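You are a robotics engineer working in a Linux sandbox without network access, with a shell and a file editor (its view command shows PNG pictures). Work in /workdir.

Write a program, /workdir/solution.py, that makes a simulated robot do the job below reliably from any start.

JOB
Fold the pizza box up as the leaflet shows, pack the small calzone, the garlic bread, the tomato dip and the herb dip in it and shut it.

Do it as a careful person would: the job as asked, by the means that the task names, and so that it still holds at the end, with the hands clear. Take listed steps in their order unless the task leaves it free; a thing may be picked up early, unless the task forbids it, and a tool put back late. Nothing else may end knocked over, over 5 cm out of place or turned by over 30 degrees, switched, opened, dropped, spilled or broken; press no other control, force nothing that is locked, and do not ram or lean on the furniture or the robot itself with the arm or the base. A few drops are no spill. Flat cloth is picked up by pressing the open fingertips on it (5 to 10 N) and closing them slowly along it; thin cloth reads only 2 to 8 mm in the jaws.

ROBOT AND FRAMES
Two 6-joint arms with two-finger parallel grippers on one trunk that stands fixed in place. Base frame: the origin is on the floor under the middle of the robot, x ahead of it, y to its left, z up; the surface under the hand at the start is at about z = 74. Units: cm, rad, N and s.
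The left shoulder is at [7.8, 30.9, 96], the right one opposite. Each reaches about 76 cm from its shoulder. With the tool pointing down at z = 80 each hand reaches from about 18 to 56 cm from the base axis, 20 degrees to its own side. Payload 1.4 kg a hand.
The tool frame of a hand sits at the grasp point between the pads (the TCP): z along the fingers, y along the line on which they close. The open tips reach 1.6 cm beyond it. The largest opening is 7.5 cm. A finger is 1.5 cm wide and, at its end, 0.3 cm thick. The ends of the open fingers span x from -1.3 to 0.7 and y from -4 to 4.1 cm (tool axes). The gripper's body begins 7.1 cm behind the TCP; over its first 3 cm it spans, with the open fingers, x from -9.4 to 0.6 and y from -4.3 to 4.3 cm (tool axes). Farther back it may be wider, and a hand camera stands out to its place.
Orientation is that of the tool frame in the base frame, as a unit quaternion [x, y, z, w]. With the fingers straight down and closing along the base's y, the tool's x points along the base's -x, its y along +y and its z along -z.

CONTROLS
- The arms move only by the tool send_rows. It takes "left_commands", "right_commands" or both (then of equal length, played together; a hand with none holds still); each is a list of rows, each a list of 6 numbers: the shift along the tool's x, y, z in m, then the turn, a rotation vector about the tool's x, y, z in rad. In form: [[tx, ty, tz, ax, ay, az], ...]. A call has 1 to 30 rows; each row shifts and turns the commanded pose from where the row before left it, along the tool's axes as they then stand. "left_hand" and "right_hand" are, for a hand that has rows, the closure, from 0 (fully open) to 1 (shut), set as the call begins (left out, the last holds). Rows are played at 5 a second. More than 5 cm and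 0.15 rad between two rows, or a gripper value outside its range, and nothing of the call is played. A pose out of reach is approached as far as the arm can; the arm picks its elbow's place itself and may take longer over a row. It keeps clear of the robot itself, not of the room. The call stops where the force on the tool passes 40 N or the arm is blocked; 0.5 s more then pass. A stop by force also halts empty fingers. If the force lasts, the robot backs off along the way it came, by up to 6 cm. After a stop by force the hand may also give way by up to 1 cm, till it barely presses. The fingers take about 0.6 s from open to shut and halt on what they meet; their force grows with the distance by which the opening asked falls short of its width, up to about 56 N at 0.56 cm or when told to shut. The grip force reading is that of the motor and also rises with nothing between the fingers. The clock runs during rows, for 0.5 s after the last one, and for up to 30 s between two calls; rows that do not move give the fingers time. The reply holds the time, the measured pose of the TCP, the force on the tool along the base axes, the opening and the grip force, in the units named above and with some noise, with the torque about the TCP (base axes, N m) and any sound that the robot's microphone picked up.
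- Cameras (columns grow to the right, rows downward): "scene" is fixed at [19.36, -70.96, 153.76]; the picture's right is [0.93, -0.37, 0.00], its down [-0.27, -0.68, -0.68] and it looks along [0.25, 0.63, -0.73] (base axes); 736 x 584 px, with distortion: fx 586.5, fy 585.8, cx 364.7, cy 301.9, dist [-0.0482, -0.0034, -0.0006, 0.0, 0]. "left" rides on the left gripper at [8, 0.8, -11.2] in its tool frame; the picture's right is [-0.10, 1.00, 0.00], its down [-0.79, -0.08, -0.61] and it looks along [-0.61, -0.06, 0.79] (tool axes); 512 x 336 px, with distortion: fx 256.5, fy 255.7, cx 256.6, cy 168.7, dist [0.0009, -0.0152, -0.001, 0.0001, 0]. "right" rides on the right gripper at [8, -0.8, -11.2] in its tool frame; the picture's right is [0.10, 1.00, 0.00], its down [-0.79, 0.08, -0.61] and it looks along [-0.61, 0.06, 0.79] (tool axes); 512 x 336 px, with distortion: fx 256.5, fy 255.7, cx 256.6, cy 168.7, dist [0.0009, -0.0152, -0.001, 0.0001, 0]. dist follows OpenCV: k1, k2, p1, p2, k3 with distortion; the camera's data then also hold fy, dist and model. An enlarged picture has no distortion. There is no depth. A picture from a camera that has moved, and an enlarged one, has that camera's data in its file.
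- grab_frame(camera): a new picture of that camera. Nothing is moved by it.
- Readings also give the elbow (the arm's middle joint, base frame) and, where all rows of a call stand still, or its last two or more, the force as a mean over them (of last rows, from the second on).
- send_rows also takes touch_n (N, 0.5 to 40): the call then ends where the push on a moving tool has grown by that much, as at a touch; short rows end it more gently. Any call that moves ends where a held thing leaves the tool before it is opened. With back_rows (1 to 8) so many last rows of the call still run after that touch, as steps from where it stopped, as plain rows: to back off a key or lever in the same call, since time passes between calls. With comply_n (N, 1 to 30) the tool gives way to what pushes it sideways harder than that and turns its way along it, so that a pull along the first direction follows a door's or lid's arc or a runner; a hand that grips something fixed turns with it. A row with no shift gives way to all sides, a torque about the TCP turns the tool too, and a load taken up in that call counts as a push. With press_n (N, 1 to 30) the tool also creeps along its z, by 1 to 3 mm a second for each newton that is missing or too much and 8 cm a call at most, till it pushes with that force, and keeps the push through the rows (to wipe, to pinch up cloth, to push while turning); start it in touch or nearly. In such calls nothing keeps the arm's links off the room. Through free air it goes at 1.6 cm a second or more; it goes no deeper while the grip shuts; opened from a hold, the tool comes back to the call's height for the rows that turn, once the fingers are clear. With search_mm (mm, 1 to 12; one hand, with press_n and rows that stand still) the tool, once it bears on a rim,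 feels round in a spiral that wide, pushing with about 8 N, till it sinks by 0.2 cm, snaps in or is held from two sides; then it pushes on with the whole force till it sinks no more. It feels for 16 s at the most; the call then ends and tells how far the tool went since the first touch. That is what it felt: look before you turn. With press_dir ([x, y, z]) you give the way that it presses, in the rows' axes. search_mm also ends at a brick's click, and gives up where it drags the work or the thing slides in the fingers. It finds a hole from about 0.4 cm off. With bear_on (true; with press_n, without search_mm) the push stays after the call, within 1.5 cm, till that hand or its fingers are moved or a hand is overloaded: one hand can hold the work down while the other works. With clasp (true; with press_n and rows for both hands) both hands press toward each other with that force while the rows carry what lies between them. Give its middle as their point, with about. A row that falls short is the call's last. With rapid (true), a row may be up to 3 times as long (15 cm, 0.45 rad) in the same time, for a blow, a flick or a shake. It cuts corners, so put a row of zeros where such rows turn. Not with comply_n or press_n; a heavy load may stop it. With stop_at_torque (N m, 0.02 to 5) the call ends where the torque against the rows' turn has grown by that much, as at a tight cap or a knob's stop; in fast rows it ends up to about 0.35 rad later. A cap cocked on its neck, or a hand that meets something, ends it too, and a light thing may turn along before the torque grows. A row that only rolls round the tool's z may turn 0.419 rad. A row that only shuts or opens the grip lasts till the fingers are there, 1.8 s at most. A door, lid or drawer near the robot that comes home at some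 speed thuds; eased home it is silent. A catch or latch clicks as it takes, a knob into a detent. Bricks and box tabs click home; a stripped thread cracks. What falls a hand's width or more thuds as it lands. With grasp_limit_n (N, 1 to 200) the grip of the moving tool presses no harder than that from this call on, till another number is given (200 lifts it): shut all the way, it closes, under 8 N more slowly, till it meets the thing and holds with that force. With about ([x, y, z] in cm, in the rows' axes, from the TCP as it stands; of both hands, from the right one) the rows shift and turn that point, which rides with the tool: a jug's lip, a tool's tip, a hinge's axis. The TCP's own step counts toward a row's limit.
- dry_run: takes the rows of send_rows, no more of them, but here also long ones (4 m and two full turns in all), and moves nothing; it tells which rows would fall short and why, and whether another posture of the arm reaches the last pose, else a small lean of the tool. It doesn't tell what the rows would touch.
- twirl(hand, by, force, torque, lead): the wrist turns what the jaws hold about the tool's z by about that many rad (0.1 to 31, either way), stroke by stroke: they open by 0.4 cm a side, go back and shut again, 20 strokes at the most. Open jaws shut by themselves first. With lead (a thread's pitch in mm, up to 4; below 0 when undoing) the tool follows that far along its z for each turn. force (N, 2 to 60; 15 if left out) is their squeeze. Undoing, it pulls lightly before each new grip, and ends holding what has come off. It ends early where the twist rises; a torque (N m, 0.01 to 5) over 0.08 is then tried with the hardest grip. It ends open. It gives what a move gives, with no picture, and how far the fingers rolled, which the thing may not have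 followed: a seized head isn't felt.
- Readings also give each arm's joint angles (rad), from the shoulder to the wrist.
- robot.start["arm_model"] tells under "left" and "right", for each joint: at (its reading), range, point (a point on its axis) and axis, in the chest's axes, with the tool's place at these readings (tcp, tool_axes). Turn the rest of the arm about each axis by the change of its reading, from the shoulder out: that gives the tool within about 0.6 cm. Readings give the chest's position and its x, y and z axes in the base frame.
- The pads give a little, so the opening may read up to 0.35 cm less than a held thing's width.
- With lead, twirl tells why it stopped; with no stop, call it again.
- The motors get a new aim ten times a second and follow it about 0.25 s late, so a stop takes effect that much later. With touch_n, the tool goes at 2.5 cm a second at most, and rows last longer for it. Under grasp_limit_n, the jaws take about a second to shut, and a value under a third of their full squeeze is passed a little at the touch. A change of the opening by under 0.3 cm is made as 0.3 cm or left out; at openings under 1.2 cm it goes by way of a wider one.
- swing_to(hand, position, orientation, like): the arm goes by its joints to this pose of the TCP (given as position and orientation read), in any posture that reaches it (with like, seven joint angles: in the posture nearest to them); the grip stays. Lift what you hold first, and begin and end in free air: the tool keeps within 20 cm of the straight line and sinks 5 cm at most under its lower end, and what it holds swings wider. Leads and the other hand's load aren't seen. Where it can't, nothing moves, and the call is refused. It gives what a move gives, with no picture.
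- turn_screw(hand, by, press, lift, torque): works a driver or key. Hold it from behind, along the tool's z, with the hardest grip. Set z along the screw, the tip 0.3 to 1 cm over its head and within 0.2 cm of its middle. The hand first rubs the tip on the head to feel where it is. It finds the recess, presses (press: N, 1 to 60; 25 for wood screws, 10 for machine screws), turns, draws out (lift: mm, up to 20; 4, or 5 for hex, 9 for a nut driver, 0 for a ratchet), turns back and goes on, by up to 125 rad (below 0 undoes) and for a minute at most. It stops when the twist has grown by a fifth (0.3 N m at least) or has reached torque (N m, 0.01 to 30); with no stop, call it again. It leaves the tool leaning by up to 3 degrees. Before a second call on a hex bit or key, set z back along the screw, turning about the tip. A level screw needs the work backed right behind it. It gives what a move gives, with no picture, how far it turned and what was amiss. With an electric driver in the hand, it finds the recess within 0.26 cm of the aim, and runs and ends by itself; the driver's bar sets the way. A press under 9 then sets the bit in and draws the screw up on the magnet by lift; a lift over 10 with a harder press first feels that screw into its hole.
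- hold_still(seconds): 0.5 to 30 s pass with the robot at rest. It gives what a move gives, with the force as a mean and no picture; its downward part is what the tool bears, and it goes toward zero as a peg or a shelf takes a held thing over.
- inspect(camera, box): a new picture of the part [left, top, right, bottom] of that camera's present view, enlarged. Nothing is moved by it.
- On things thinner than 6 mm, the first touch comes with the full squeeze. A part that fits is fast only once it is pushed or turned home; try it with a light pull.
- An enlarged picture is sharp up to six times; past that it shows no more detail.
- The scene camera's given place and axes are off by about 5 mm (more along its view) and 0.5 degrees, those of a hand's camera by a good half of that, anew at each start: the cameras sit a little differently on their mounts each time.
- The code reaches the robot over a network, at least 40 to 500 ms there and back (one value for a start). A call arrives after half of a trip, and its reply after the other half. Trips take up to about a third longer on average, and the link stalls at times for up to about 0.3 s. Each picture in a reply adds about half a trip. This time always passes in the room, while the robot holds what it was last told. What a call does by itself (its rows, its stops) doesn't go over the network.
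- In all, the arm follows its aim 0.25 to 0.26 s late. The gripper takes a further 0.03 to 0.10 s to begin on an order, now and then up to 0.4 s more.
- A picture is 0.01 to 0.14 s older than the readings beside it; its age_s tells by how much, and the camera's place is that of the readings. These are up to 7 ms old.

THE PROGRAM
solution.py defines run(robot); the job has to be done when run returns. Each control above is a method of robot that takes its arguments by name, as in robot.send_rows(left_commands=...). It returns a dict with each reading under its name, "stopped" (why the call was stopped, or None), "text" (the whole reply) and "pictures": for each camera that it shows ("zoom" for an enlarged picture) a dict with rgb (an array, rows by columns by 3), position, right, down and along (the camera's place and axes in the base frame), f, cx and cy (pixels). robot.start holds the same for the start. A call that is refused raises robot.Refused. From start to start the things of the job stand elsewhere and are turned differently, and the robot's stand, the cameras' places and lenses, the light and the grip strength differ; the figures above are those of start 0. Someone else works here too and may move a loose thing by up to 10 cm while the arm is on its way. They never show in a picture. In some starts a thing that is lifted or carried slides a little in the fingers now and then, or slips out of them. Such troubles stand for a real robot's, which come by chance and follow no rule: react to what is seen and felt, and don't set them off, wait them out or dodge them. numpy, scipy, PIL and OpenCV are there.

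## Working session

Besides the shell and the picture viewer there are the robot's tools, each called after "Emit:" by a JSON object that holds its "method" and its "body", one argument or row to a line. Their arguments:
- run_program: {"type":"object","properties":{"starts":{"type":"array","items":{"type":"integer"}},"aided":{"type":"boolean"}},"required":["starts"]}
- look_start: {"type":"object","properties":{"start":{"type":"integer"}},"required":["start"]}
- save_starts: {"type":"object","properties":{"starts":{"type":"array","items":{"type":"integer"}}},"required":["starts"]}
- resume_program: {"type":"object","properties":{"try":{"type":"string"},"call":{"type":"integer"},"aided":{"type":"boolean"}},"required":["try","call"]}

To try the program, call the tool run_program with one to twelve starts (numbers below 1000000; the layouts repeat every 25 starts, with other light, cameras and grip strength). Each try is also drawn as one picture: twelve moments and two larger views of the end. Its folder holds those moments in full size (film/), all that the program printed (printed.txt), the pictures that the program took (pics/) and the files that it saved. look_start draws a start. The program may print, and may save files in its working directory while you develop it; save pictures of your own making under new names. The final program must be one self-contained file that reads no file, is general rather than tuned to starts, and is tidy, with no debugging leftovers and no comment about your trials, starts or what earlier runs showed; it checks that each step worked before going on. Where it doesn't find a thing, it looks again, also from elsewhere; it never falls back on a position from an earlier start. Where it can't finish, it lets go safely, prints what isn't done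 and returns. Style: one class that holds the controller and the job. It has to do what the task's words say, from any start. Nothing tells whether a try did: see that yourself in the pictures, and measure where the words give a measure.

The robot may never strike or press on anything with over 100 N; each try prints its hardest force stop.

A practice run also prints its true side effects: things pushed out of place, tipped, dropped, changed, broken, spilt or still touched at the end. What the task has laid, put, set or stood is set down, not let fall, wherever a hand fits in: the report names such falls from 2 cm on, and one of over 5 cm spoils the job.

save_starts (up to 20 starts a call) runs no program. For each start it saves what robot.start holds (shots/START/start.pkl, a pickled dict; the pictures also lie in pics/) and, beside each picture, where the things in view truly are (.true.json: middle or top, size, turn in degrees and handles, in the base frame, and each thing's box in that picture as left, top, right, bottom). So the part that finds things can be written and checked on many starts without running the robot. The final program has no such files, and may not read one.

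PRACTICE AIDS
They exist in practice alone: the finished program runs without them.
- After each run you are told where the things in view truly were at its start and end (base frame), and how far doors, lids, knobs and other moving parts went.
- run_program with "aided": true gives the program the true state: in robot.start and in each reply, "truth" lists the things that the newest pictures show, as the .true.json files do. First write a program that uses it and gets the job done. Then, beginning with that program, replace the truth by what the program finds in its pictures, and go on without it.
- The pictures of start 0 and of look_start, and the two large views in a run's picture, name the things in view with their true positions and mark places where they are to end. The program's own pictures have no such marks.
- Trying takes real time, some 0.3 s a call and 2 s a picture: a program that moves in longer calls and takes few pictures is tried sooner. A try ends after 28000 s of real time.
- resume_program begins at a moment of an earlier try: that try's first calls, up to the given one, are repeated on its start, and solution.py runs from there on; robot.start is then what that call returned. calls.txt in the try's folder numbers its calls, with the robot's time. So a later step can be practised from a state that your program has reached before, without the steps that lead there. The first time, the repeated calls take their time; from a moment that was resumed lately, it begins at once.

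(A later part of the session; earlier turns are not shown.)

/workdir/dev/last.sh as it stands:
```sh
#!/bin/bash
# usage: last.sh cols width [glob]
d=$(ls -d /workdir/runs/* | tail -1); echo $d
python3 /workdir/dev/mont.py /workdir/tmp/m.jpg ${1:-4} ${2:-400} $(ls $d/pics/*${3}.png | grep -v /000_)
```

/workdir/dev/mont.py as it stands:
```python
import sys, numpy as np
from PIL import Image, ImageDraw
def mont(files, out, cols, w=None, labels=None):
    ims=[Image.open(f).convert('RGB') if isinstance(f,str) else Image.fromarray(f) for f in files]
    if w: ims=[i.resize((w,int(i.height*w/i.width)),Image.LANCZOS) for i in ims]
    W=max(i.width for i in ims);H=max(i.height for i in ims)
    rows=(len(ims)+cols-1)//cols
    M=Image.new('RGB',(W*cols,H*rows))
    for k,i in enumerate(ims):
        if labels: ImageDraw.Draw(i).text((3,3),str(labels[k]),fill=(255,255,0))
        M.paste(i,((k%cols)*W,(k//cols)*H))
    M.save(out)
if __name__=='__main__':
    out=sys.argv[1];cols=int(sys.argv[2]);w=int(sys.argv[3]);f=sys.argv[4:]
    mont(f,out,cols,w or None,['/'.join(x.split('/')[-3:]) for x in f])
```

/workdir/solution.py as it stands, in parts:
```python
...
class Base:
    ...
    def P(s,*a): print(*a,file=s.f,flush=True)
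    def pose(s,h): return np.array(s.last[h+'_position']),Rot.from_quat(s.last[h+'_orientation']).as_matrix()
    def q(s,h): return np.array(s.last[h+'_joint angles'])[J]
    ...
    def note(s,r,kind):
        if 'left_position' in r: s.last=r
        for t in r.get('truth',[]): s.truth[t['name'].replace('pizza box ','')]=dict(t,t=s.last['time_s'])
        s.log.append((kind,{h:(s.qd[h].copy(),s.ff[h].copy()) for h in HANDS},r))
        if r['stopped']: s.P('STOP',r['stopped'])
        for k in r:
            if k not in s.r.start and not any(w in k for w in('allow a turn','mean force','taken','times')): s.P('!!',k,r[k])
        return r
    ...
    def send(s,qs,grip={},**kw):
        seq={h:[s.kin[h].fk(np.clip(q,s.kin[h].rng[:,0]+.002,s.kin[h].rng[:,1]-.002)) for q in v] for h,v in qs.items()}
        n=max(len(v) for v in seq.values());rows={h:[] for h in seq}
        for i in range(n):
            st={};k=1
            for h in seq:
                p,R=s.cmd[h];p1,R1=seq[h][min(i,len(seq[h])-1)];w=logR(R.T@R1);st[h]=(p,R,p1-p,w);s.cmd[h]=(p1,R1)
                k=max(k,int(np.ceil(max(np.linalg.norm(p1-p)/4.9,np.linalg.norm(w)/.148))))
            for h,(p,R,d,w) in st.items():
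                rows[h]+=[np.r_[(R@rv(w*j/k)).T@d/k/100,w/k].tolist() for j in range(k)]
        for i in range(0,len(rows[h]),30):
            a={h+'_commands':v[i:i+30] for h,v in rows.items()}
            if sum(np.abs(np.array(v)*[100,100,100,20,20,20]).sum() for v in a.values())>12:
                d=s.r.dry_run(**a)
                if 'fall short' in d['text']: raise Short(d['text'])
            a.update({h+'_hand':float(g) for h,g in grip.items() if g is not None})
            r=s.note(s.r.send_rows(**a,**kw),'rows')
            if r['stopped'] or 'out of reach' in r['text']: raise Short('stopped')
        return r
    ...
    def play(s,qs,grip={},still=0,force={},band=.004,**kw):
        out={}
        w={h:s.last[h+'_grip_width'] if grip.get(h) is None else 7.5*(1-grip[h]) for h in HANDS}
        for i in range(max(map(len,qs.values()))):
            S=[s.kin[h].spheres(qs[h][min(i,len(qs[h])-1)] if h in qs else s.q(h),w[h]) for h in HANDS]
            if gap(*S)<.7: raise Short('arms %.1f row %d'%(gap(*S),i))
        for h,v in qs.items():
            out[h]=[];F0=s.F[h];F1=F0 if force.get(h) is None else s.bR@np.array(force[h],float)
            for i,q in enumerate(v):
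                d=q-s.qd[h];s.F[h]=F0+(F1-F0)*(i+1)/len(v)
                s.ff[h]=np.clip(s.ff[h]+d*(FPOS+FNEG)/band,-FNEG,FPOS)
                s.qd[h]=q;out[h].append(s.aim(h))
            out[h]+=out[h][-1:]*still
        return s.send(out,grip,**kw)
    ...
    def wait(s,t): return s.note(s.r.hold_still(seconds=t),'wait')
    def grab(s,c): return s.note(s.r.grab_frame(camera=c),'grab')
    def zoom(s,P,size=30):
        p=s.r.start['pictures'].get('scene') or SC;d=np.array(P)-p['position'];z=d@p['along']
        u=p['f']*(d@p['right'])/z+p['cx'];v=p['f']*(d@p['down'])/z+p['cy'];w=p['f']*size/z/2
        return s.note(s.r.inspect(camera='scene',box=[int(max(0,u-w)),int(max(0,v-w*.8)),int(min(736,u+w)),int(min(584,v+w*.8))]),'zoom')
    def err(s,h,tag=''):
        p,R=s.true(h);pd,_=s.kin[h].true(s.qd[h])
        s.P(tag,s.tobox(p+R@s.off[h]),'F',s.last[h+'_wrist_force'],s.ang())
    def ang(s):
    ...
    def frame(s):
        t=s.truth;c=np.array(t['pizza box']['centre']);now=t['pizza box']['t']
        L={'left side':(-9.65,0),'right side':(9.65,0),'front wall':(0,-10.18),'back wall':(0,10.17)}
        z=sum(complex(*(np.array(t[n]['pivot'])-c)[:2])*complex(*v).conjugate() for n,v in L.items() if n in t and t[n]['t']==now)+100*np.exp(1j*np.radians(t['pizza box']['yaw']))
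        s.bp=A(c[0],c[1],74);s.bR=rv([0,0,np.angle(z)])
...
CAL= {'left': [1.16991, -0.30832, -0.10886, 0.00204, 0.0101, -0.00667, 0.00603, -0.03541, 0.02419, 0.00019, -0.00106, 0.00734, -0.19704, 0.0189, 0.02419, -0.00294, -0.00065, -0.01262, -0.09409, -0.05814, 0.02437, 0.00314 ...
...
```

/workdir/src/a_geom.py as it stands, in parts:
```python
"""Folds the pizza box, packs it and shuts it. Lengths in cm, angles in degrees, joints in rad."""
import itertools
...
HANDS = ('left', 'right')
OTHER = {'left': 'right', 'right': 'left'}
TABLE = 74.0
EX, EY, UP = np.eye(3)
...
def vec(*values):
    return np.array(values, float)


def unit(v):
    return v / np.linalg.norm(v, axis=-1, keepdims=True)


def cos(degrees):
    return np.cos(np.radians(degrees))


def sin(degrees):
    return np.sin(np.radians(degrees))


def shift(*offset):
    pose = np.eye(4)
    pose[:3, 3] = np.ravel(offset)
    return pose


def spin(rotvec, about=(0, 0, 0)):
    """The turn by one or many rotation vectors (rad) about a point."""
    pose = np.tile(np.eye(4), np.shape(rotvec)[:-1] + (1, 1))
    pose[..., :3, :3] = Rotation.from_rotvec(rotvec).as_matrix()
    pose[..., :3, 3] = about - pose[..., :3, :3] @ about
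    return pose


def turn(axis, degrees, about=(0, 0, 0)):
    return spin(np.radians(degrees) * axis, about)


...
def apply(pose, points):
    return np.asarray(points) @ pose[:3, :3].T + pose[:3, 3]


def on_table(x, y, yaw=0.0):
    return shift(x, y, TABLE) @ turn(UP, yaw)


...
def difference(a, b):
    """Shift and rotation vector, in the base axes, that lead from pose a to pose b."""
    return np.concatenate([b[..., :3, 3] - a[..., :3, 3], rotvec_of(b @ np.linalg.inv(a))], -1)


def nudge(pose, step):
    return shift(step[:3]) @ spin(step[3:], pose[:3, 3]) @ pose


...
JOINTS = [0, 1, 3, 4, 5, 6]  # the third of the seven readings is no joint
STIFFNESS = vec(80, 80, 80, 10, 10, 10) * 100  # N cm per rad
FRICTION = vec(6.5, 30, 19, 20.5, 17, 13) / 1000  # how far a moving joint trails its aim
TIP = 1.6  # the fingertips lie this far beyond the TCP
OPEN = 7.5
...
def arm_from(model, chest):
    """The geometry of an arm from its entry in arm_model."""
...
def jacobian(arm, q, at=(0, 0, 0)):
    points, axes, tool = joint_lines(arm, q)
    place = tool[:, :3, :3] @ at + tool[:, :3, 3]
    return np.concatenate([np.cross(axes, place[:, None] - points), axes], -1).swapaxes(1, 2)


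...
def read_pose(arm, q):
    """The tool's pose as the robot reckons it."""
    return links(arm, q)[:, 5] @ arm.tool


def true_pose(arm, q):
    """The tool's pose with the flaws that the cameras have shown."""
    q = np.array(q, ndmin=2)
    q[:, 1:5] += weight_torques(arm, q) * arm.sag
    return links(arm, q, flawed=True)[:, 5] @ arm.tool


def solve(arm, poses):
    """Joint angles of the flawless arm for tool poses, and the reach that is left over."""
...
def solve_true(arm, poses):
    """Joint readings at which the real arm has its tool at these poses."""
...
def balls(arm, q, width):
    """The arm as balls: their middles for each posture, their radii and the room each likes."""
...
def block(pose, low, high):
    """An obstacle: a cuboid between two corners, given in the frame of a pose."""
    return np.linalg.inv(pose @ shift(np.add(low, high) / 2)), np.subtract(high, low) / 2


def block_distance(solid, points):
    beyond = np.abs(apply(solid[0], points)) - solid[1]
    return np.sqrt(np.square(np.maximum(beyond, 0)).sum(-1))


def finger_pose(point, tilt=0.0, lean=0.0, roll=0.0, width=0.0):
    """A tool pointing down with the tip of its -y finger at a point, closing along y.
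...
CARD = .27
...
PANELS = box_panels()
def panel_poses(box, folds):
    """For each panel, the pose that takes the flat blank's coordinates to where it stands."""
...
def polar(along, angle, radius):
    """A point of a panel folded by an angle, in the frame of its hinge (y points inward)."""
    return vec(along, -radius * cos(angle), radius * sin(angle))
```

```bash
cd /workdir && cat > src/c_motion.py <<'E'
# ---------------------------------------------------------------- the controller and the job

ROBOT_BODY = [block(np.eye(4), (-10, -46, 84), (16.7, 46, 88)),
              block(np.eye(4), (-8, -8, 0), (8, 8, 84)),
              block(np.eye(4), (-8, -4, 88), (3, 4, 160))]
TABLE_TOP = block(np.eye(4), (-200, -200, 0), (200, 200, TABLE))
TOO_TIGHT = .75  # 0 is ample room or play, 1 is a touch or a joint at its end


def option(poses, width=0.0, cost=0.0, **notes):
    """One way for a hand to do a step."""
    return SimpleNamespace(poses=np.array(poses), width=width, cost=cost, **notes)


def tightness_cost(tightness):
    return 6 * np.maximum(tightness, 0) ** 2 + 30 * (tightness > TOO_TIGHT)


def crowding(a, b):
    """How tight it gets between two arms, over all their postures."""
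    gaps = cdist(a.middle.reshape(-1, 3), b.middle.reshape(-1, 3))
    gaps = gaps.reshape(len(a.middle), -1, len(b.middle), len(b.radius)).min((0, 2))
    return 1 - (gaps - a.radius[:, None] - b.radius).min() / 4


class Job:
    def __init__(self, robot):
        self.robot = robot
        self.reading = robot.start
        self.arms = {}
        chest = np.array(robot.start['chest position'])
        for hand in HANDS:
            arm = self.arms[hand] = arm_from(robot.start['arm_model'][hand], chest)
            arm.goal = self.joints(hand)
            arm.command = read_pose(arm, arm.goal)[0]
            arm.lead, arm.force, arm.width = np.zeros(6), np.zeros(3), OPEN
        self.box = None
        self.folds = {}
        self.things = {}
        self.table_edge = None
        self.front_hand, self.rear_hand = None, None
        self.random = np.random.default_rng(0)

    # ------------------------------------------------------------ moving

    def joints(self, hand):
        return np.array(self.reading[hand + '_joint angles'])[JOINTS]

    def pose(self, hand):
        return true_pose(self.arms[hand], self.joints(hand))[0]

    def goal(self, hand):
        return true_pose(self.arms[hand], self.arms[hand].goal)[0]

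    def call(self, control, **arguments):
        reply = getattr(self.robot, control)(**arguments)
        if 'left_position' in reply:
            self.reading = reply
        return reply

    def send(self, aims, **settings):
        """Sends the arms through these joint aims, with the fingers at their set widths."""
        poses = {hand: np.concatenate([[arm.command], read_pose(
            arm, np.clip(aims[hand], arm.low + .003, arm.high - .003))])
            for hand, arm in self.arms.items() if hand in aims}
        steps = {hand: np.linalg.inv(p[:-1]) @ p[1:] for hand, p in poses.items()}
        parts = np.max([np.maximum(np.linalg.norm(s[:, :3, 3], axis=1) / 4.9,
                                   np.linalg.norm(rotvec_of(s), axis=1) / .148)
                        for s in steps.values()], 0).astype(int) + 1
        rows = {hand: [np.r_[apply(spin(-w * k / n), step[:3, 3]) / 100, w] / n
                       for step, w, n in zip(s, rotvec_of(s), parts) for k in range(n)]
                for hand, s in steps.items()}
        for first in range(0, parts.sum(), 30):
            batch = {hand + '_commands': np.array(r[first:first + 30]).tolist()
                     for hand, r in rows.items()}
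            if 'fall short' in self.call('dry_run', **batch)['text']:
                self.lose_track(aims, 'a move is out of reach')
            grips = {hand + '_hand': 1 - self.arms[hand].width / OPEN for hand in aims}
            reply = self.call('send_rows', **batch, **grips, **settings)
            if reply['stopped'] or 'out of reach' in reply['text']:
                self.lose_track(aims, 'a move was cut short: %s' % reply['stopped'])
        for hand in aims:
            self.arms[hand].command = poses[hand][-1]

    def lose_track(self, hands, why):
        """After a move that was not played out, goes on from where the arms are."""
        for hand in hands:
            arm = self.arms[hand]
            arm.goal, arm.lead, arm.force = self.joints(hand), np.zeros(6), np.zeros(3)
            arm.command = read_pose(arm, arm.goal)[0]
        raise RuntimeError(why)

    def aims(self, hand, goals, forces):
        """Joint aims that lead the goals by the joints' friction and by the force to be given."""
        arm = self.arms[hand]
        aims = []
        for goal in goals:
            arm.lead = np.clip(arm.lead + (goal - arm.goal) * FRICTION / .002, -FRICTION, FRICTION)
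            arm.goal = goal
            aims.append(goal + arm.lead)
        arm.force = forces[-1]
        levers = jacobian(arm, goals, TIP * UP)[:, :3]
        return aims + np.einsum('nij,ni->nj', levers, forces) / STIFFNESS

    def follow(self, hand, poses, force=None, width=None, pace=1.5, **settings):
        """Moves on straight lines through poses, pushing with one force or with one at each."""
        arm = self.arms[hand]
        poses = np.concatenate([[self.goal(hand)], np.reshape(poses, (-1, 4, 4))])
        forces = np.tile(arm.force, (len(poses), 1))
        if force is not None:
            forces[1:] = force
        if width is not None:
            arm.width = width
        way, pushes = [], []
        for k, step in enumerate(difference(poses[:-1], poses[1:])):
            change = forces[k + 1] - forces[k]
            size = max(np.linalg.norm(step * (1, 1, 1, 14, 14, 14)) / pace, abs(change).max() / 6)
            for share in np.linspace(0, 1, int(size) + 2)[1:]:
                way.append(nudge(poses[k], step * share))
                pushes.append(forces[k] + change * share)
        self.send({hand: self.aims(hand, solve_true(arm, way), pushes)}, **settings)

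    def push(self, hand, force):
        self.follow(hand, self.goal(hand), force)

    def grip(self, hand, width, rows=2, **settings):
        """Sets the opening and returns what it comes to."""
        arm = self.arms[hand]
        arm.width = width
        self.send({hand: self.aims(hand, [arm.goal] * rows, [arm.force] * rows)}, **settings)
        return self.reading[hand + '_grip_width']

    def settle(self, hand, within=.15):
        """Works the joints that friction holds off their goals closer to them."""
        arm = self.arms[hand]
        levers = jacobian(arm, arm.goal)[0, :3]
        for _ in range(4):
            miss = arm.goal - self.joints(hand)
            if np.linalg.norm(levers @ miss) < within:
                break
            matters = abs(miss) * np.linalg.norm(levers, axis=0).clip(10) > within / 2
            lead = np.where(miss * arm.lead > 0, arm.lead + .9 * miss.clip(-.02, .02),
                            .85 * np.sign(miss) * FRICTION)
            arm.lead = np.where(matters, lead, arm.lead)
            self.grip(hand, arm.width, rows=1)

    # ------------------------------------------------------------ planning

    def solids(self, without=(), box=None, **folds):
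        """All that the arms have to keep clear of."""
        named = dict(self.things)
        if self.box is not None:
            poses = panel_poses(self.box if box is None else box, {**self.folds, **folds})
            for name, panel in PANELS.items():
                named[name] = block(poses[name], panel.corners.min(0) - CARD / 2 * UP,
                                    panel.corners.max(0) + CARD / 2 * UP)
        return [TABLE_TOP] + [solid for name, solid in named.items() if name not in without]

    def tightness(self, hand, q, width, solids, tips=False):
        """For each posture, how tight it is at the joints' ends and among the solids."""
        arm = self.arms[hand]
        body = balls(arm, q, width)
        gap = np.min([block_distance(solid, body.middle) for solid in solids], 0)
        for solid in ROBOT_BODY:
            gap[:, 3:] = np.minimum(gap[:, 3:], block_distance(solid, body.middle[:, 3:]))
        tight = (1 - (gap - body.radius) / body.room)[:, ~body.at_tip | tips].max(1)
        return np.maximum(tight, 1 - np.minimum(q - arm.low, arm.high - q).min(1) / .4), body

    def rate(self, hand, options, solids, frame=np.eye(4)):
        """The options, given in a frame, that the hand can carry out: the cheapest first."""
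        arm = self.arms[hand]
        poses = frame @ np.array([way.poses for way in options])
        q, spare = solve(arm, poses)
        q, spare = q.reshape(len(options), -1, 6), spare.reshape(len(options), -1).min(1)
        fits = np.flatnonzero((spare > 1) & ((q > arm.low + .1) & (q < arm.high - .1)).all((1, 2)))
        if not len(fits):
            return []
        tight, body = self.tightness(hand, q[fits].reshape(-1, 6), options[0].width, solids)
        tight = np.maximum(tight.reshape(len(fits), -1).max(1), 1 - spare[fits] / 4)
        rated = []
        for k, t, middle in zip(fits, tight, np.split(body.middle, len(fits))):
            if t <= TOO_TIGHT:
                way = SimpleNamespace(**vars(options[k]), hand=hand)
                way.poses, way.cost = poses[k], way.cost + tightness_cost(t)
                way.body = SimpleNamespace(middle=middle, radius=body.radius)
                rated.append(way)
        return sorted(rated, key=lambda way: way.cost)

    @staticmethod
    def best_beside(ways, body):
        """The best of the rated ways, and its cost, with the other arm where body says."""
        cost, best = np.inf, None
        for way in ways:
            if way.cost >= cost:
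                break
            total = way.cost + tightness_cost(crowding(way.body, body))
            if total < cost:
                cost, best = total, way
        return cost, best

    def best_pair(self, holds, works):
        """The cost and the two ways that go best together."""
        best = np.inf, None, None
        for work in works[::len(works) // 3 + 1] if holds else []:
            for _ in range(2):
                hold = self.best_beside(holds, work.body)[1]
                cost, work = self.best_beside(works, hold.body)
            if cost + hold.cost < best[0]:
                best = cost + hold.cost, hold, work
            if best[0] < holds[0].cost + works[0].cost + .5:
                break
        return best

    def body(self, hand):
        arm = self.arms[hand]
        return balls(arm, solve(arm, self.pose(hand))[0], arm.width)

    def travel(self, hand, pose, width=None, without=()):
        """Takes the hand to a pose on a way that keeps clear of everything."""
        arm = self.arms[hand]
        widest = max(arm.width, width or 0)
        solids, other = self.solids(without), self.body(OTHER[hand])

        def tightness(q):
            tight, body = self.tightness(hand, q, widest, solids, tips=True)
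            gaps = np.linalg.norm(body.middle[:, :, None] - other.middle[0], axis=-1)
            return np.maximum(tight, 1 - (gaps - body.radius[:, None] - other.radius).min((1, 2)) / 4)

        def line(a, b, step):
            return np.linspace(a, b, int(abs(b - a).max() / step) + 2)[1:]

        ends = np.array([self.goal(hand), pose])
        lifted = [shift(0, 0, z) @ ends for z in (0, 4, 9, 15)]
        nodes = solve(arm, np.concatenate(lifted + [[self.rest_pose(hand)]]))[0]
        nodes[2:] = nodes[2:].clip(arm.low + .25, arm.high - .25)
        at_ends = tightness(nodes[:2])
        for spread, allowed in ((.2, .4), (.35, .55), (.5, TOO_TIGHT)):
            seeds = nodes[self.random.integers(0, 9, (2, 60))]
            share = self.random.random((60, 1))
            extra = seeds[0] * share + seeds[1] * (1 - share) + self.random.normal(0, spread, (60, 6))
            nodes = np.vstack([nodes, extra[tightness(extra) < allowed]])
            weighted = nodes * (2, 2, 1.5, 1, 1, .5)
            lengths = cdist(weighted, weighted) + .05
            for _ in range(150):
                distance, before = dijkstra(lengths, indices=1, return_predecessors=True)
                if np.isinf(distance[0]):
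                    break
                k, goals = 0, []
                while k != 1:
                    q = line(nodes[k], nodes[before[k]], .04)
                    near_end = (at_ends + .05 - cdist(q, nodes[:2])).max(1)
                    if np.any(tightness(q) > np.maximum(allowed, near_end)):
                        lengths[k, before[k]] = lengths[before[k], k] = np.inf
                        break
                    goals.extend(line(nodes[k], nodes[before[k]], .11))
                    k = before[k]
                else:
                    arm.width = arm.width if width is None else width
                    goals = solve_true(arm, read_pose(arm, goals))
                    return self.send({hand: self.aims(hand, goals, np.zeros((len(goals), 3)))})
        raise RuntimeError('the %s hand finds no way' % hand)

    def rest_pose(self, hand):
        return finger_pose(vec(30, 1.2 * self.arms[hand].point[0, 1], TABLE + 19), lean=-10)

    def rest(self, hand):
        if np.linalg.norm(difference(self.goal(hand), self.rest_pose(hand))) > 1:
            self.travel(hand, self.rest_pose(hand))

E
cat > src/e_steps.py <<'E'
    # ------------------------------------------------------------ ways of holding and folding

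    def hinge(self, name):
        """The frame of a panel's crease, in the frame of the box."""
        return panel_poses(np.eye(4), self.folds)[PANELS[name].parent] @ PANELS[name].hinge

    @staticmethod
    def press_options(points):
        """Shut fingers set down on the card."""
        angles = (-32, -16, 0, 16, 32)
        return [option([finger_pose(vec(x, y, z), tilt, lean, roll) for z in (3, CARD)],
                       cost=(tilt ** 2 + lean ** 2) / 1500)
                for (x, y), tilt, lean, roll in itertools.product(points, angles, angles, range(0, 360, 60))]

    def pinch_options(self, name, places, tip=2.0, top=5.0, tilts=(0, -10)):
        """An upright wall taken by its faces: over it, at it, and lifted."""
        hinge = self.hinge(name)
        return [option([hinge @ finger_pose(polar(along, 90 - tilt, r), tilt, lean, roll)
                        for r in (top + 2, tip)], 5.0, lean ** 2 / 2000 + abs(tilt) / 30, wall=name)
                for along, tilt, lean, roll in itertools.product(places, tilts, range(-36, 37, 12), (0, 180))]

    def scoop_options(self, name, places):
        """One open finger goes under a lifted panel's edge and carries it up and over."""
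        hinge, length = self.hinge(name), PANELS[name].length
        options = []
        for along, tilt, last, lean, roll in itertools.product(
                places, (20, 26, 33), (0, 15), range(-36, 37, 12), (0, 180)):
            inset = (SCOOP_GAP - .6) * sin(tilt) / cos(tilt) + .2
            way = [(vec(along, y - length, z), tilt) for y, z in ((-1.5, 5), (-1.2, .6), (inset, .6))]
            way += [(polar(along, a, length - 1.4), np.interp(a, (35, 90), (tilt, last))) for a in ARC]
            options.append(option([hinge @ finger_pose(p, t, lean, roll, OPEN) for p, t in way], OPEN,
                                  ((33 - tilt) / 13) ** 2 + lean ** 2 / 1500))
        return options

    def raise_options(self):
        """One finger takes the edge of the inner wall up from the table and stands the front up."""
        hinge = self.hinge('front')
        options = []
        for along, lean, last, roll in itertools.product((-8, -2, 2, 8), range(-30, 31, 10), (0, -10, -20), (0, 180)):
            way = [(vec(along, -10.6, z), 18) for z in (3, 0)]
            way += [(polar(along, a, r), t) for a, r, t in (
                (12, 9.9, 20), (26, 9.7, 26), (42, 9.2, 30), (60, 8.2, 25), (75, 6, 12))]
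            poses = [finger_pose(p, t, lean, roll, 4.0) for p, t in way]
            poses.append(finger_pose(polar(along, 90 - last, 2.8), last, lean, roll))
            options.append(option(hinge @ poses, 4.0, lean ** 2 / 300 + abs(along) / 10 - last / 30))
        return options

    def ear_options(self, name):
        """A fingertip sweeps an ear round into the box."""
        hinge = self.hinge(name)
        along = .3 * np.sign(hinge[2, 0])
        points = apply(hinge, [polar(along, a, 4.2) - .5 * vec(0, sin(a), cos(a)) for a in EAR_ARC])
        points = np.vstack([points[0] + 4 * UP, points, points[-3] + 4.5 * UP])
        angles = (-30, -15, 0, 15, 30)
        return [option([finger_pose(p, tilt, lean, roll) for p in points], cost=(tilt ** 2 + lean ** 2) / 1200)
                for tilt, lean, roll in itertools.product(angles, angles, range(0, 360, 45))]

    def choose(self, what, holds, works):
        cost, hold, work = self.best_pair(holds, works)
        if cost > 25:
            raise RuntimeError('the arms cannot get at ' + what)
        return hold, work

    def press(self, way, newtons=14):
        self.travel(way.hand, way.poses[0], 0)
        self.follow(way.hand, way.poses[1], pace=.7)
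        self.push(way.hand, -newtons * UP)

    def lift_off(self, way):
        self.push(way.hand, 0)
        self.follow(way.hand, way.poses[0])

    def pinch(self, way):
        self.travel(way.hand, way.poses[0], way.width)
        self.follow(way.hand, way.poses[1])
        self.settle(way.hand, .3)
        if self.grip(way.hand, 0, rows=3) < .1:
            raise RuntimeError('the %s is not in the fingers' % way.wall)

    def let_go(self, hand, rise):
        self.push(hand, 0)
        self.grip(hand, 5.0)
        self.follow(hand, shift(0, 0, rise) @ self.goal(hand))

    # ------------------------------------------------------------ the steps

    def raise_front(self):
        hand = self.front_hand
        points = itertools.product((-6, 0, 6), (3, 8, 13))
        hold, work = self.choose(
            'the front wall',
            self.rate(self.rear_hand, self.press_options(points), self.solids(), self.box),
            self.rate(hand, self.raise_options(), self.solids(FRONT), self.box))
        self.rest(hand)
        self.press(hold)
        inward = self.box[:3, 1]
        for attempt in range(6):
            self.travel(hand, work.poses[0], work.width)
            self.follow(hand, shift(0, 0, .8) @ work.poses[1])
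            self.settle(hand)
            self.follow(hand, work.poses[1], -3 * UP, pace=.3)
            self.note('planted', hand)
            self.follow(hand, shift(.5 * inward) @ work.poses[1], 3 * inward - UP, pace=.15)
            self.note('at edge', hand)
            self.follow(hand, work.poses[2:5], [3 * inward, 3 * inward, 2 * inward], pace=3)
            self.note('lifted', hand)
            self.follow(hand, work.poses[5:], [2 * inward + UP, 3 * inward, 3 * inward])
            self.note('upright', hand)
            if self.grip(hand, 0, rows=3) > .1:
                break
            self.push(hand, 0)
        else:
            raise RuntimeError('the front wall does not come up')
        self.note('pinched', hand)
        self.folds['front'] = 90
        self.push(hand, 0)
        self.lift_off(hold)

    def carry(self, hand, target):
        """Slides the box, which the hand holds by a wall, to another place."""
        grasp = np.linalg.inv(self.box) @ self.pose(hand)
        self.follow(hand, target @ grasp, 0, pace=1)
        self.settle(hand, .3)
        self.box = target

    def scoop(self, name, handle, work, pivot):
        """Folds a panel up while the handle hand lifts the card by a wall and then bears on it."""
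        hand, hinge = work.hand, (self.box @ self.hinge(name))[:3, :3]
        held = self.goal(handle)
        y_held, y_edge = apply(np.linalg.inv(self.box), [held[:3, 3], work.poses[2][:3, 3]])[:, 1] - pivot
        self.travel(hand, work.poses[0], OPEN)
        self.follow(handle, shift(0, 0, (SCOOP_GAP + .45) * y_held / y_edge) @ held, 0, pace=1)
        self.settle(handle, .25)
        self.follow(hand, work.poses[1])
        self.settle(hand, .25)
        self.follow(hand, work.poses[2], pace=.7)
        self.note('under', hand, name)
        self.follow(handle, held, pace=1)
        self.push(handle, -14 * UP)
        self.note('down', hand)
        forces = [hinge @ vec(0, *f) for f in ((2.5, 2), (3.5, 2), (5.5, 0), (5.5, -3), (4.5, -5.5))]
        self.follow(hand, work.poses[3:], forces, pace=1)
        self.note('over', hand)
        self.follow(hand, [work.poses[-2], work.poses[-3], work.poses[-4], shift(0, 0, 4) @ work.poses[-4]], 0)
        self.folds[name] = 80
        self.note('free', hand)

E
cat > dev/dev.py <<'E'

import pickle, base64, time, traceback
np.set_printoptions(precision=2, suppress=True, linewidth=200)
TRUE_NAME = {'front wall': 'front', 'wall top': 'top', 'inner wall': 'inner', 'back wall': 'back', 'lid flap': 'flap',
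             'left lid wing': 'left wing', 'right lid wing': 'right wing'}
def short(n): return ''.join(w[0] for w in n.split()) if ' ' in n else n[:2]
class Dev(Job):
    def __init__(s, robot):
        s.f = open('log.txt', 'w'); s.pics = []; s.truth = {}; s.marks = {}; s.calls = 0; s.shown = {}; s.done = []
        if STATE:
            s.__dict__.update(pickle.loads(base64.b64decode(STATE))); s.robot = robot; s.shown = {}
        else:
            Job.__init__(s, robot); s.keys = set(robot.start); s.take(robot.start)
            s.scene = {k: v for k, v in robot.start['pictures']['scene'].items() if k != 'rgb'}
    def P(s, *a): print(*a, file=s.f, flush=True)
    def take(s, r):
        for t in r.get('truth', []):
            n = t['name'].replace('pizza box ', ''); s.truth[TRUE_NAME.get(n, n)] = dict(t, t=s.calls)
        if 'truth' in r: s.tt = s.calls
    def call(s, control, **a):
        r = Job.call(s, control, **a); s.calls += 1; s.take(r)
        if r.get('pictures'): s.pics.append((s.calls, r['pictures'], {h: s.joints(h) for h in HANDS}, dict(s.truth)))
        if control != 'dry_run':
            for k in r:
                if k not in s.keys and not any(w in k for w in ('allow a turn', 'mean force', 'taken', 'times')): s.P('!!', s.calls, k, r[k])
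        elif 'fall short' in r['text']: s.P('DRY', r['text'][:400])
        return r
    def mark(s, name):
        s.done.append(name)
        s.marks[name] = pickle.dumps({k: v for k, v in s.__dict__.items() if k not in ('f', 'pics', 'marks', 'robot')})
        s.P('== %s: call %d, %.0f s' % (name, s.calls, s.reading['time_s']))
    def note(s, tag, hand=None, panel=None):
        out = [tag]
        if hand:
            B = np.linalg.inv(s.box); p = apply(B @ s.pose(hand), TIP * UP); g = apply(B @ s.goal(hand), TIP * UP)
            out += [hand[0], p.round(1), 'e', (p - g).round(1), 'F', (B[:3, :3] @ s.reading[hand + '_wrist_force']).round(0), 'w%.2f' % s.reading[hand + '_grip_width']]
        if panel in s.truth: out.append('z%.1f' % (s.truth[panel]['centre'][2] - 74))
        for n, t in s.truth.items():
            v = '%.0f' % (t['now'] + .01) if 'now' in t else '%s/%.0f/%.0f' % (t['centre'], t['yaw'], t['tilt']) if n == 'pizza box' else '0'
            v = '0' if v == '-0' else v
            if s.shown.get(n, '0') != v: out.append('%s=%s' % (short(n), v)); s.shown[n] = v
        s.P(*[' '.join(str(o).split()) for o in out])
    def choose(s, what, holds, works):
        t = time.time(); h, w = Job.choose(s, what, holds, works)
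        s.P('plan', what, len(holds), len(works), 'hold %.1f work %.1f crowd %.2f' % (h.cost, w.cost, crowding(h.body, w.body)))
        return h, w
    def zoom(s, P=(0, 0, 3), size=40):
        p = s.scene; d = apply(s.box, P) - p['position']; z = d @ p['along']
        u = p['f'] * (d @ p['right']) / z + p['cx']; v = p['f'] * (d @ p['down']) / z + p['cy']; w = p['f'] * size / z / 2
        s.call('inspect', camera='scene', box=[int(max(0, u - w)), int(max(0, v - w * .8)), int(min(736, u + w)), int(min(584, v + w * .8))])
    def true_box(s):
        t = s.truth; c = np.array(t['pizza box']['centre']); now = t['pizza box']['t']
        L = {'left side': (-9.65, 0), 'right side': (9.65, 0), 'front': (0, -10.18), 'back': (0, 10.17)}
        z = sum(complex(*(np.array(t[n]['pivot']) - c)[:2]) * complex(*v).conjugate() for n, v in L.items() if n in t and t[n]['t'] == now)
        return on_table(c[0], c[1], np.degrees(np.angle(z + 100 * np.exp(1j * np.radians(t['pizza box']['yaw'])))))
    def cheat(s, pic=True):
        if pic: s.call('grab_frame', camera='scene')
        s.box = s.true_box()
        for n in PANELS:
            if n in s.truth and s.truth[n]['t'] == s.tt: s.folds[n] = s.truth[n]['now']
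    def use_cal(s, CAL):
        for h in HANDS:
            a = s.arms[h]; x = np.array(CAL[h])
            refs = [EX, UP, a.point[2] - a.point[1], a.point[3] - a.point[2], a.axis[3], a.axis[4]]
            for i in range(6):
                ax = a.axis[i]; u = unit(refs[i] - ax * (ax @ refs[i])); F = np.array([u, np.cross(ax, u), ax]).T
                a.flaws[i] = shift(F @ x[6 * i:6 * i + 3]) @ spin(F @ x[6 * i + 3:6 * i + 6], a.point[i])
            a.sag = x[36:40]
def run(robot):
    s = Dev(robot)
    try:
        for step in STEPS:
            if step.__name__ not in s.done: step(s); s.mark(step.__name__)
    except Exception:
        s.P(traceback.format_exc()[-900:]); s.call('grab_frame', camera='scene'); s.note('end')
    finally:
        pickle.dump(s.marks, open('marks.pkl', 'wb')); pickle.dump(s.pics, open('pics.pkl', 'wb'))
E
cat > dev/build.py <<'E'
# usage: build.py exp.py [run mark]
import sys,glob,pickle,base64
src=''.join(open(f).read() for f in sorted(glob.glob('/workdir/src/[a-y]_*.py')))
state=''
if len(sys.argv)>2:
    d=glob.glob('/workdir/runs/%s*'%sys.argv[2])[0];m=pickle.load(open(d+'/marks.pkl','rb'))[sys.argv[3]]
    state=base64.b64encode(m).decode();print(d,'call',pickle.loads(m)['calls'])
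open('/workdir/solution.py','w').write(src+'\nSTATE=%r\n'%state+open('/workdir/dev/dev.py').read()+open('/workdir/dev/cal_0.py').readline()+open(sys.argv[1]).read())
E
cat >> src/a_geom.py <<'E'
FRONT = ('front', 'top', 'inner')
SCOOP_GAP = 2.2  # how high an edge is lifted for a finger to go under it
ARC = (35, 60, 90, 120, 150)  # a crease keeps a right angle only after being bent to its end
EAR_ARC = (-20, 20, 55, 90, 120, 150)


E
cat > dev/x1.py <<'E'
def begin(s):
    s.use_cal(CAL); s.cheat(False); s.front_hand, s.rear_hand = 'right', 'left'; s.table_edge = 25.5
    s.things['leaflet'] = block(on_table(64.4, -7, -3) @ turn(EY, 20), (0, -22, 0), (3, 22, 35))
    for n, size in (('tomato dip', (2.5, 2.5, 3)), ('herb dip', (2.5, 2.5, 3)), ('small calzone', (5.2, 2.7, 4)), ('garlic bread', (5.2, 2.3, 3.4))):
        t = s.truth[n]; s.things[n] = block(on_table(*t['centre'][:2], t['yaw']), (-size[0], -size[1], 0), size)
    s.rest('left'); s.rest('right')
def front(s):
    s.raise_front(); s.cheat()
def sides(s):
    s.rest('left')
    s.carry('right', on_table(41, -6, 15)); s.cheat(); s.note('carried', 'right')
    for name in ('left side', 'right side'):
        ways = s.rate('left', s.scoop_options(name, (0, 4, 7.5)), s.solids([name]), s.box)
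        cost, work = s.best_beside(ways, s.body('right')); s.P(name, len(ways), cost)
        s.scoop(name, 'right', work, 38.6); s.cheat(); s.note('seen')
STEPS = [begin, front, sides]
E
python3 dev/build.py dev/x1.py
```

```text
(no output)
```

Emit:
{"method": "run_program", "body": {
  "starts": [0],
  "aided": true
}}

```text
start 0: the program ran to its end; ended at 116 s after 130 calls; force stops 0; side effects: pz box front is still touched; pz box roll is still touched; pz box inner is still touched; picture: runs/017_start0/film.png
truly, at the start (base frame, cm): pizza box middle [47.5, -14.2, 74.1], turned -1.0 degrees; small calzone middle [54.0, 33.8, 76.5], turned 142.0 degrees; pizza box inside top [47.5, -14.0, 74.3], turned -1.0 degrees; garlic bread middle [43.7, 42.0, 76.2], turned 142.0 degrees; tomato dip middle [33.7, -41.8, 75.5], turned -107.0 degrees; herb dip middle [56.1, -43.2, 75.5], turned 125.0 degrees; serving board middle [49.4, 37.6, 74.5], turned 52.0 degrees; pizza box left side middle [35.4, -13.9, 74.1], turned to 0.0 degrees (shut 90.0, open 0.0); pizza box left front ear middle [35.1, -26.7, 74.1], turned to -0.0 degrees (shut 90.0, open 0.0); pizza box left back ear middle [35.7, -1.3, 74.1], turned to 0.0 degrees (shut 90.0, open 0.0); pizza box lid flap middle [48.4, 22.2, 74.1], turned to 0.0 degrees (shut 90.0, open 0.0); pizza box front wall middle [47.2, -26.8, 74.1], turned to -0.0 degrees (shut 90.0, open 0.0); pizza box back wall middle [47.8, -1.6, 74.1], turned to -0.0 degrees (shut 90.0, open 0.0); pizza box wall top middle [47.1, -29.6, 74.1], turned to -0.0 degrees (shut 90.0, open 0.0); pizza box inner wall middle [47.1, -32.4, 74.1], turned to 0.0 degrees (shut 90.0, open 0.0); pizza box left lid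 wing middle [37.0, 11.1, 74.1], turned to 0.0 degrees (shut 90.0, open 0.0)
truly, at the end (base frame, cm): pizza box middle [40.0, -6.7, 74.1], turned 20.0 degrees; small calzone middle [54.0, 33.8, 76.5], turned 142.0 degrees; pizza box inside top [40.0, -6.6, 74.3], turned 20.0 degrees; garlic bread middle [43.7, 42.0, 76.2], turned 142.0 degrees; tomato dip middle [33.7, -41.8, 75.5], turned -107.0 degrees; herb dip middle [56.1, -43.2, 75.5], turned 125.0 degrees; pizza box wall top middle [43.5, -16.2, 79.4], turned to 1.0 degrees (shut 90.0, open 0.0); pizza box front wall middle [43.5, -16.3, 76.6], turned to 90.5 degrees (shut 90.0, open 0.0); pizza box inner wall middle [43.5, -16.1, 82.1], turned to 0.9 degrees (shut 90.0, open 0.0); pizza box right back ear middle [47.1, 9.2, 74.2], turned to 1.0 degrees (shut 90.0, open 0.0); pizza box left front ear middle [33.1, -22.9, 74.2], turned to 0.6 degrees (shut 90.0, open 0.0); pizza box right side middle [51.4, -2.6, 74.2], turned to 0.7 degrees (shut 90.0, open 0.0); pizza box back wall middle [35.7, 5.1, 74.2], turned to 0.0 degrees (shut 90.0, open 0.0); pizza box left side middle [28.7, -10.9, 74.2], turned to 0.0 degrees (shut 90.0, open 0.0); pizza box right front ear middle [55.8, -14.5, 74.2], turned to 0.6 degrees (shut 90.0, open 0.0); pizza box right lid wing middle [41.9, 20.6, 74.2], turned to 0.3 degrees (shut 90.0, open 0.0)
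truly, parts that move: pizza box left side turns from 90 (shut) to 0 (open) degrees: 0 at the start, 0 to 0.1 on the way, 0 at the end; pizza box left front ear turns from 90 (shut) to 0 (open) degrees: -0 at the start, -0.1 to 1.3 on the way, 0.6 at the end; pizza box left back ear turns from 90 (shut) to 0 (open) degrees: 0 at the start, 0 to 4.2 on the way, 1.3 at the end; pizza box lid flap turns from 90 (shut) to 0 (open) degrees: 0 at the start, 0 to 0 on the way, 0 at the end; pizza box front wall turns from 90 (shut) to 0 (open) degrees: -0 at the start, -0.5 to 90.5 on the way, 90.5 at the end; pizza box back wall turns from 90 (shut) to 0 (open) degrees: -0 at the start, -0 to 4.4 on the way, 0 at the end; pizza box wall top turns from 90 (shut) to 0 (open) degrees: -0 at the start, -1.2 to 9.5 on the way, 1 at the end; pizza box inner wall turns from 90 (shut) to 0 (open) degrees: 0 at the start, -0.8 to 8.4 on the way, 0.9 at the end
```

```bash
cd /workdir && d=$(ls -d runs/* | tail -1); cat $d/log.txt; tail -1 $d/calls.txt; dev/last.sh 4 400 scene
```

```text
== begin: call 4, 6 s
plan the front wall 251 54 hold 0.0 work 0.2 crowd -1.73
planted r [ -2. -18.8 0.6] e [-0. 0. -0.2] F [ 1. -3. 13.] w3.98 pb=[47.5, -14.2, 74.2]/-1/0
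at edge r [ -1.9 -18.1 0.8] e [0.1 0.3 0.1] F [ 2. -4. 0.] w4.02
lifted r [ -1.9 -14.5 7.4] e [0.1 0.8 0.1] F [-0. 1. 0.] w4.02 lbe=1 to=1 in=1
upright r [-2. -8.4 3. ] e [-0. 1.8 0.1] F [-1. -0. 1.] w4.02
planted r [ -2.2 -18.9 0.6] e [-0.2 0. -0.2] F [ 1. -3. 11.] w3.98
at edge r [ -2.1 -18.1 0.8] e [-0.1 0.3 0. ] F [ 2. -6. 1.] w4.02
lifted r [ -2.1 -16.9 6.8] e [-0.1 -1.7 -0.5] F [-1. -5. -0.] w4.06 pb=[47.6, -14.1, 74.9]/-1/4 lbe=4 fr=12 ba=4 to=9 in=8
upright r [-2.1 -8.2 3. ] e [-0.1 2. 0.1] F [-1. 0. 1.] w4.02 pb=[47.6, -14.1, 74.2]/-1/0 lfe=1 lbe=1 fr=3 ba=0 to=-1 in=-1 rfe=1
planted r [ -2.2 -18.8 0.6] e [-0.2 0.1 -0.2] F [-0. -1. 11.] w3.98
at edge r [ -2.1 -18. 0.8] e [-0.1 0.4 0. ] F [ 1. -5. 1.] w4.02
lifted r [ -2. -16.5 6.8] e [-0. -1.2 -0.5] F [-1. -5. -1.] w4.02 pb=[47.7, -14.1, 74.6]/-1/3 lbe=2 fr=19 ba=3 to=9 in=8
upright r [-2.2 -9.2 2.9] e [-0.2 1. -0.1] F [-1. -2. 1.] w4.02 pb=[47.7, -14.1, 74.2]/-1/0 lbe=1 fr=74 ba=0 to=5 in=4
pinched r [-2.2 -9.7 2.8] e [-0.2 0.4 -0.1] F [-3. -4. 2.] w0.20 fr=89 to=1 in=1
== front: call 73, 62 s
carried r [ -2.4 -10. 3. ] e [ 0.2 -0.1 0.1] F [ 3. -1. 3.] w0.20 pb=[41.4, -6.1, 74.1]/14/0 fr=90 rbe=1
left side 22 4.688282156270118
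under l [-12.1 0.6 2.3] e [-1.9 0.6 -0.1] F [-8. 14. 22.] w7.49 z2.0 pb=[41.2, -6.0, 76.0]/14/7 lbe=2 fr=82 ba=4
down l [-12.1 0.6 2.2] e [-2. 0.6 -0.1] F [-7. 13. 17.] w7.49 pb=[41.2, -5.9, 74.1]/14/0 lbe=1 fr=89 ba=0
over l [-1.3 1.9 1.9] e [ 1.7 1.9 -1. ] F [-3. 4. 6.] w7.49
free l [-8. -0.4 8.7] e [-0.1 -0.4 0.2] F [ 0. -0. -1.] w7.49
seen
right side 2 4.113067235171734
under l [10.6 7.6 1.8] e [ 0.4 0.1 -0.2] F [ 4. -1. 0.] w7.49 z2.5 pb=[41.2, -5.9, 76.5]/15/9 fr=80 ba=4
down l [10.6 7.6 1.9] e [ 0.4 0.1 -0.1] F [ 5. -2. -0.] w7.49 pb=[40.9, -5.9, 74.2]/15/0 fr=89 ba=0
over l [0.3 8.8 1. ] e [-2.6 1.3 -0.9] F [ 1. 5. 17.] w7.49 pb=[40.0, -6.7, 74.1]/20/0 fr=90 rs=1
free l [8. 7.4 7.9] e [ 0.3 -0.1 0. ] F [ 0. 0. -1.] w7.49 fr=91
seen
== sides: call 130, 115 s
130 115.3 s grab_frame
/workdir/runs/017_start0
```

```bash
cd /workdir
python3 - <<'E'
import re
s=open('src/e_steps.py').read()
s=s.replace("""            inset = (SCOOP_GAP - .6) * sin(tilt) / cos(tilt) + .2
            way = [(vec(along, y - length, z), tilt) for y, z in ((-1.5, 5), (-1.2, .6), (inset, .6))]
""","""            low = .55 + .5 * sin(tilt) + .6 * abs(sin(lean))
            inset = (SCOOP_GAP - low) * sin(tilt) / cos(tilt) + .3
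            way = [(vec(along, y - length, z), tilt) for y, z in ((-1.5, 5), (-1.2, low), (inset, low))]
""").replace("itertools.product((-6, 0, 6), (3, 8, 13))","itertools.product((-7, 0, 7), (0, 4))")
open('src/e_steps.py','w').write(s)
s=open('src/a_geom.py').read().replace("SCOOP_GAP = 2.2","SCOOP_GAP = 3.2");open('src/a_geom.py','w').write(s)
E
cat > dev/off.py <<'E'
import glob,pickle,time,sys
exec(''.join(open(f).read() for f in sorted(glob.glob('/workdir/src/[a-y]_*.py'))))
np.set_printoptions(precision=1,suppress=True,linewidth=200)
def job(n=0): return Job(SimpleNamespace(start=pickle.load(open(f'/workdir/shots/{n}/start.pkl','rb'))))
E
cat > /tmp/t.py <<'E'
exec(open('dev/off.py').read())
s=job();s.box=np.eye(4)
def table(title,hand,opts,without,ys):
    print(title,hand,' rows: yaw; cols: x=34,38,42,46 for y in',ys)
    for yaw in(-30,-15,0,15,30,45):
        o=''
        for y in ys:
            for x in(34,38,42,46):
                s.box=on_table(x,y,yaw);r=s.rate(hand,opts,s.solids(without),s.box)
                o+='%d'%min(9,r[0].cost) if r else '.'
            o+=' '
        print('%4d'%yaw,o)
s.folds={'front':90}
Y=(-24,-16,-8,0,8,16)
for n,h in(('left side','left'),('left side','right'),('right side','left')): table(n,h,s.scoop_options(n,(-7.5,-4,0,4,7.5)),[n],Y)
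s.folds={k:90 for k in PANELS if 'side' in k or 'ear' in k or k in FRONT}
for n,h in(('left wing','left'),('left wing','right'),('right wing','left'),('right wing','right')): table(n,h,s.scoop_options(n,(-4.5,0,4.5)),[n],Y)
E
time python3 /tmp/t.py
```

```text
left side left  rows: yaw; cols: x=34,38,42,46 for y in (-24, -16, -8, 0, 8, 16)
 -30 300. 1000 1000 1000 1000 1000 
 -15 .200 .100 .100 .100 .100 .000 
   0 ..00 .300 .300 .300 .300 .300 
  15 .410 .200 .200 .200 .200 .200 
  30 ..41 .410 .400 .400 .400 .400 
  45 .... ...3 .410 .400 .400 .400 
left side right  rows: yaw; cols: x=34,38,42,46 for y in (-24, -16, -8, 0, 8, 16)
 -30 1000 2000 .000 .000 .320 ..41 
 -15 .000 .000 .100 .100 .200 ..01 
   0 .200 .200 .200 .200 .200 .301 
  15 .310 .200 .100 .100 .100 .100 
  30 .410 .210 .100 .000 .000 .000 
  45 .500 .300 2100 1000 1000 1001 
right side left  rows: yaw; cols: x=34,38,42,46 for y in (-24, -16, -8, 0, 8, 16)
 -30 .... .... .... .... .... .... 
 -15 .... .... .... .... .... .... 
   0 .... .... 4... 2... 2... 2... 
  15 4... 13.. 01.. 113. 113. 11.. 
  30 013. 0013 0001 0001 0011 0112 
  45 0000 0000 0000 0000 0000 0000 
left wing left  rows: yaw; cols: x=34,38,42,46 for y in (-24, -16, -8, 0, 8, 16)
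 -30 0002 0000 0000 0000 0000 0000 
 -15 0000 0000 0000 0000 0000 0000 
   0 .100 .100 .100 .100 .100 4000 
  15 ..30 ..30 ..30 ..30 ..30 ..30 
  30 .... .... ...4 ...4 ...4 ...4 
  45 .... .... .... .... .... .... 
left wing right  rows: yaw; cols: x=34,38,42,46 for y in (-24, -16, -8, 0, 8, 16)
 -30 0000 0001 0122 2... .... .... 
 -15 0000 0000 0002 322. .... .... 
   0 .100 .100 .100 .222 .... .... 
  15 ...0 ...0 ...0 ...0 .... .... 
  30 ...4 ...4 .... .... .... .... 
  45 .... .... .... .... .... .... 
right wing left  rows: yaw; cols: x=34,38,42,46 for y in (-24, -16, -8, 0, 8, 16)
 -30 .... .... .... .... .... .... 
 -15 .... .... .... .... .... 2... 
   0 14.. 14.. 14.. 2... 2... 14.. 
  15 0011 0011 0012 0113 113. 12.. 
  30 0000 0000 0000 0000 0001 0112 
  45 2000 2000 2000 2000 2000 2000 
right wing right  rows: yaw; cols: x=34,38,42,46 for y in (-24, -16, -8, 0, 8, 16)
 -30 4... .... .... .... .... .... 
 -15 .... .... .... .... .... .... 
   0 4... .... .... .... .... .... 
  15 3... .... .... .... .... .... 
  30 12.. 4... .... .... .... .... 
  45 323. 4... .... .... .... .... 
real	0m41.028s
user	0m40.794s
sys	0m0.372s
```

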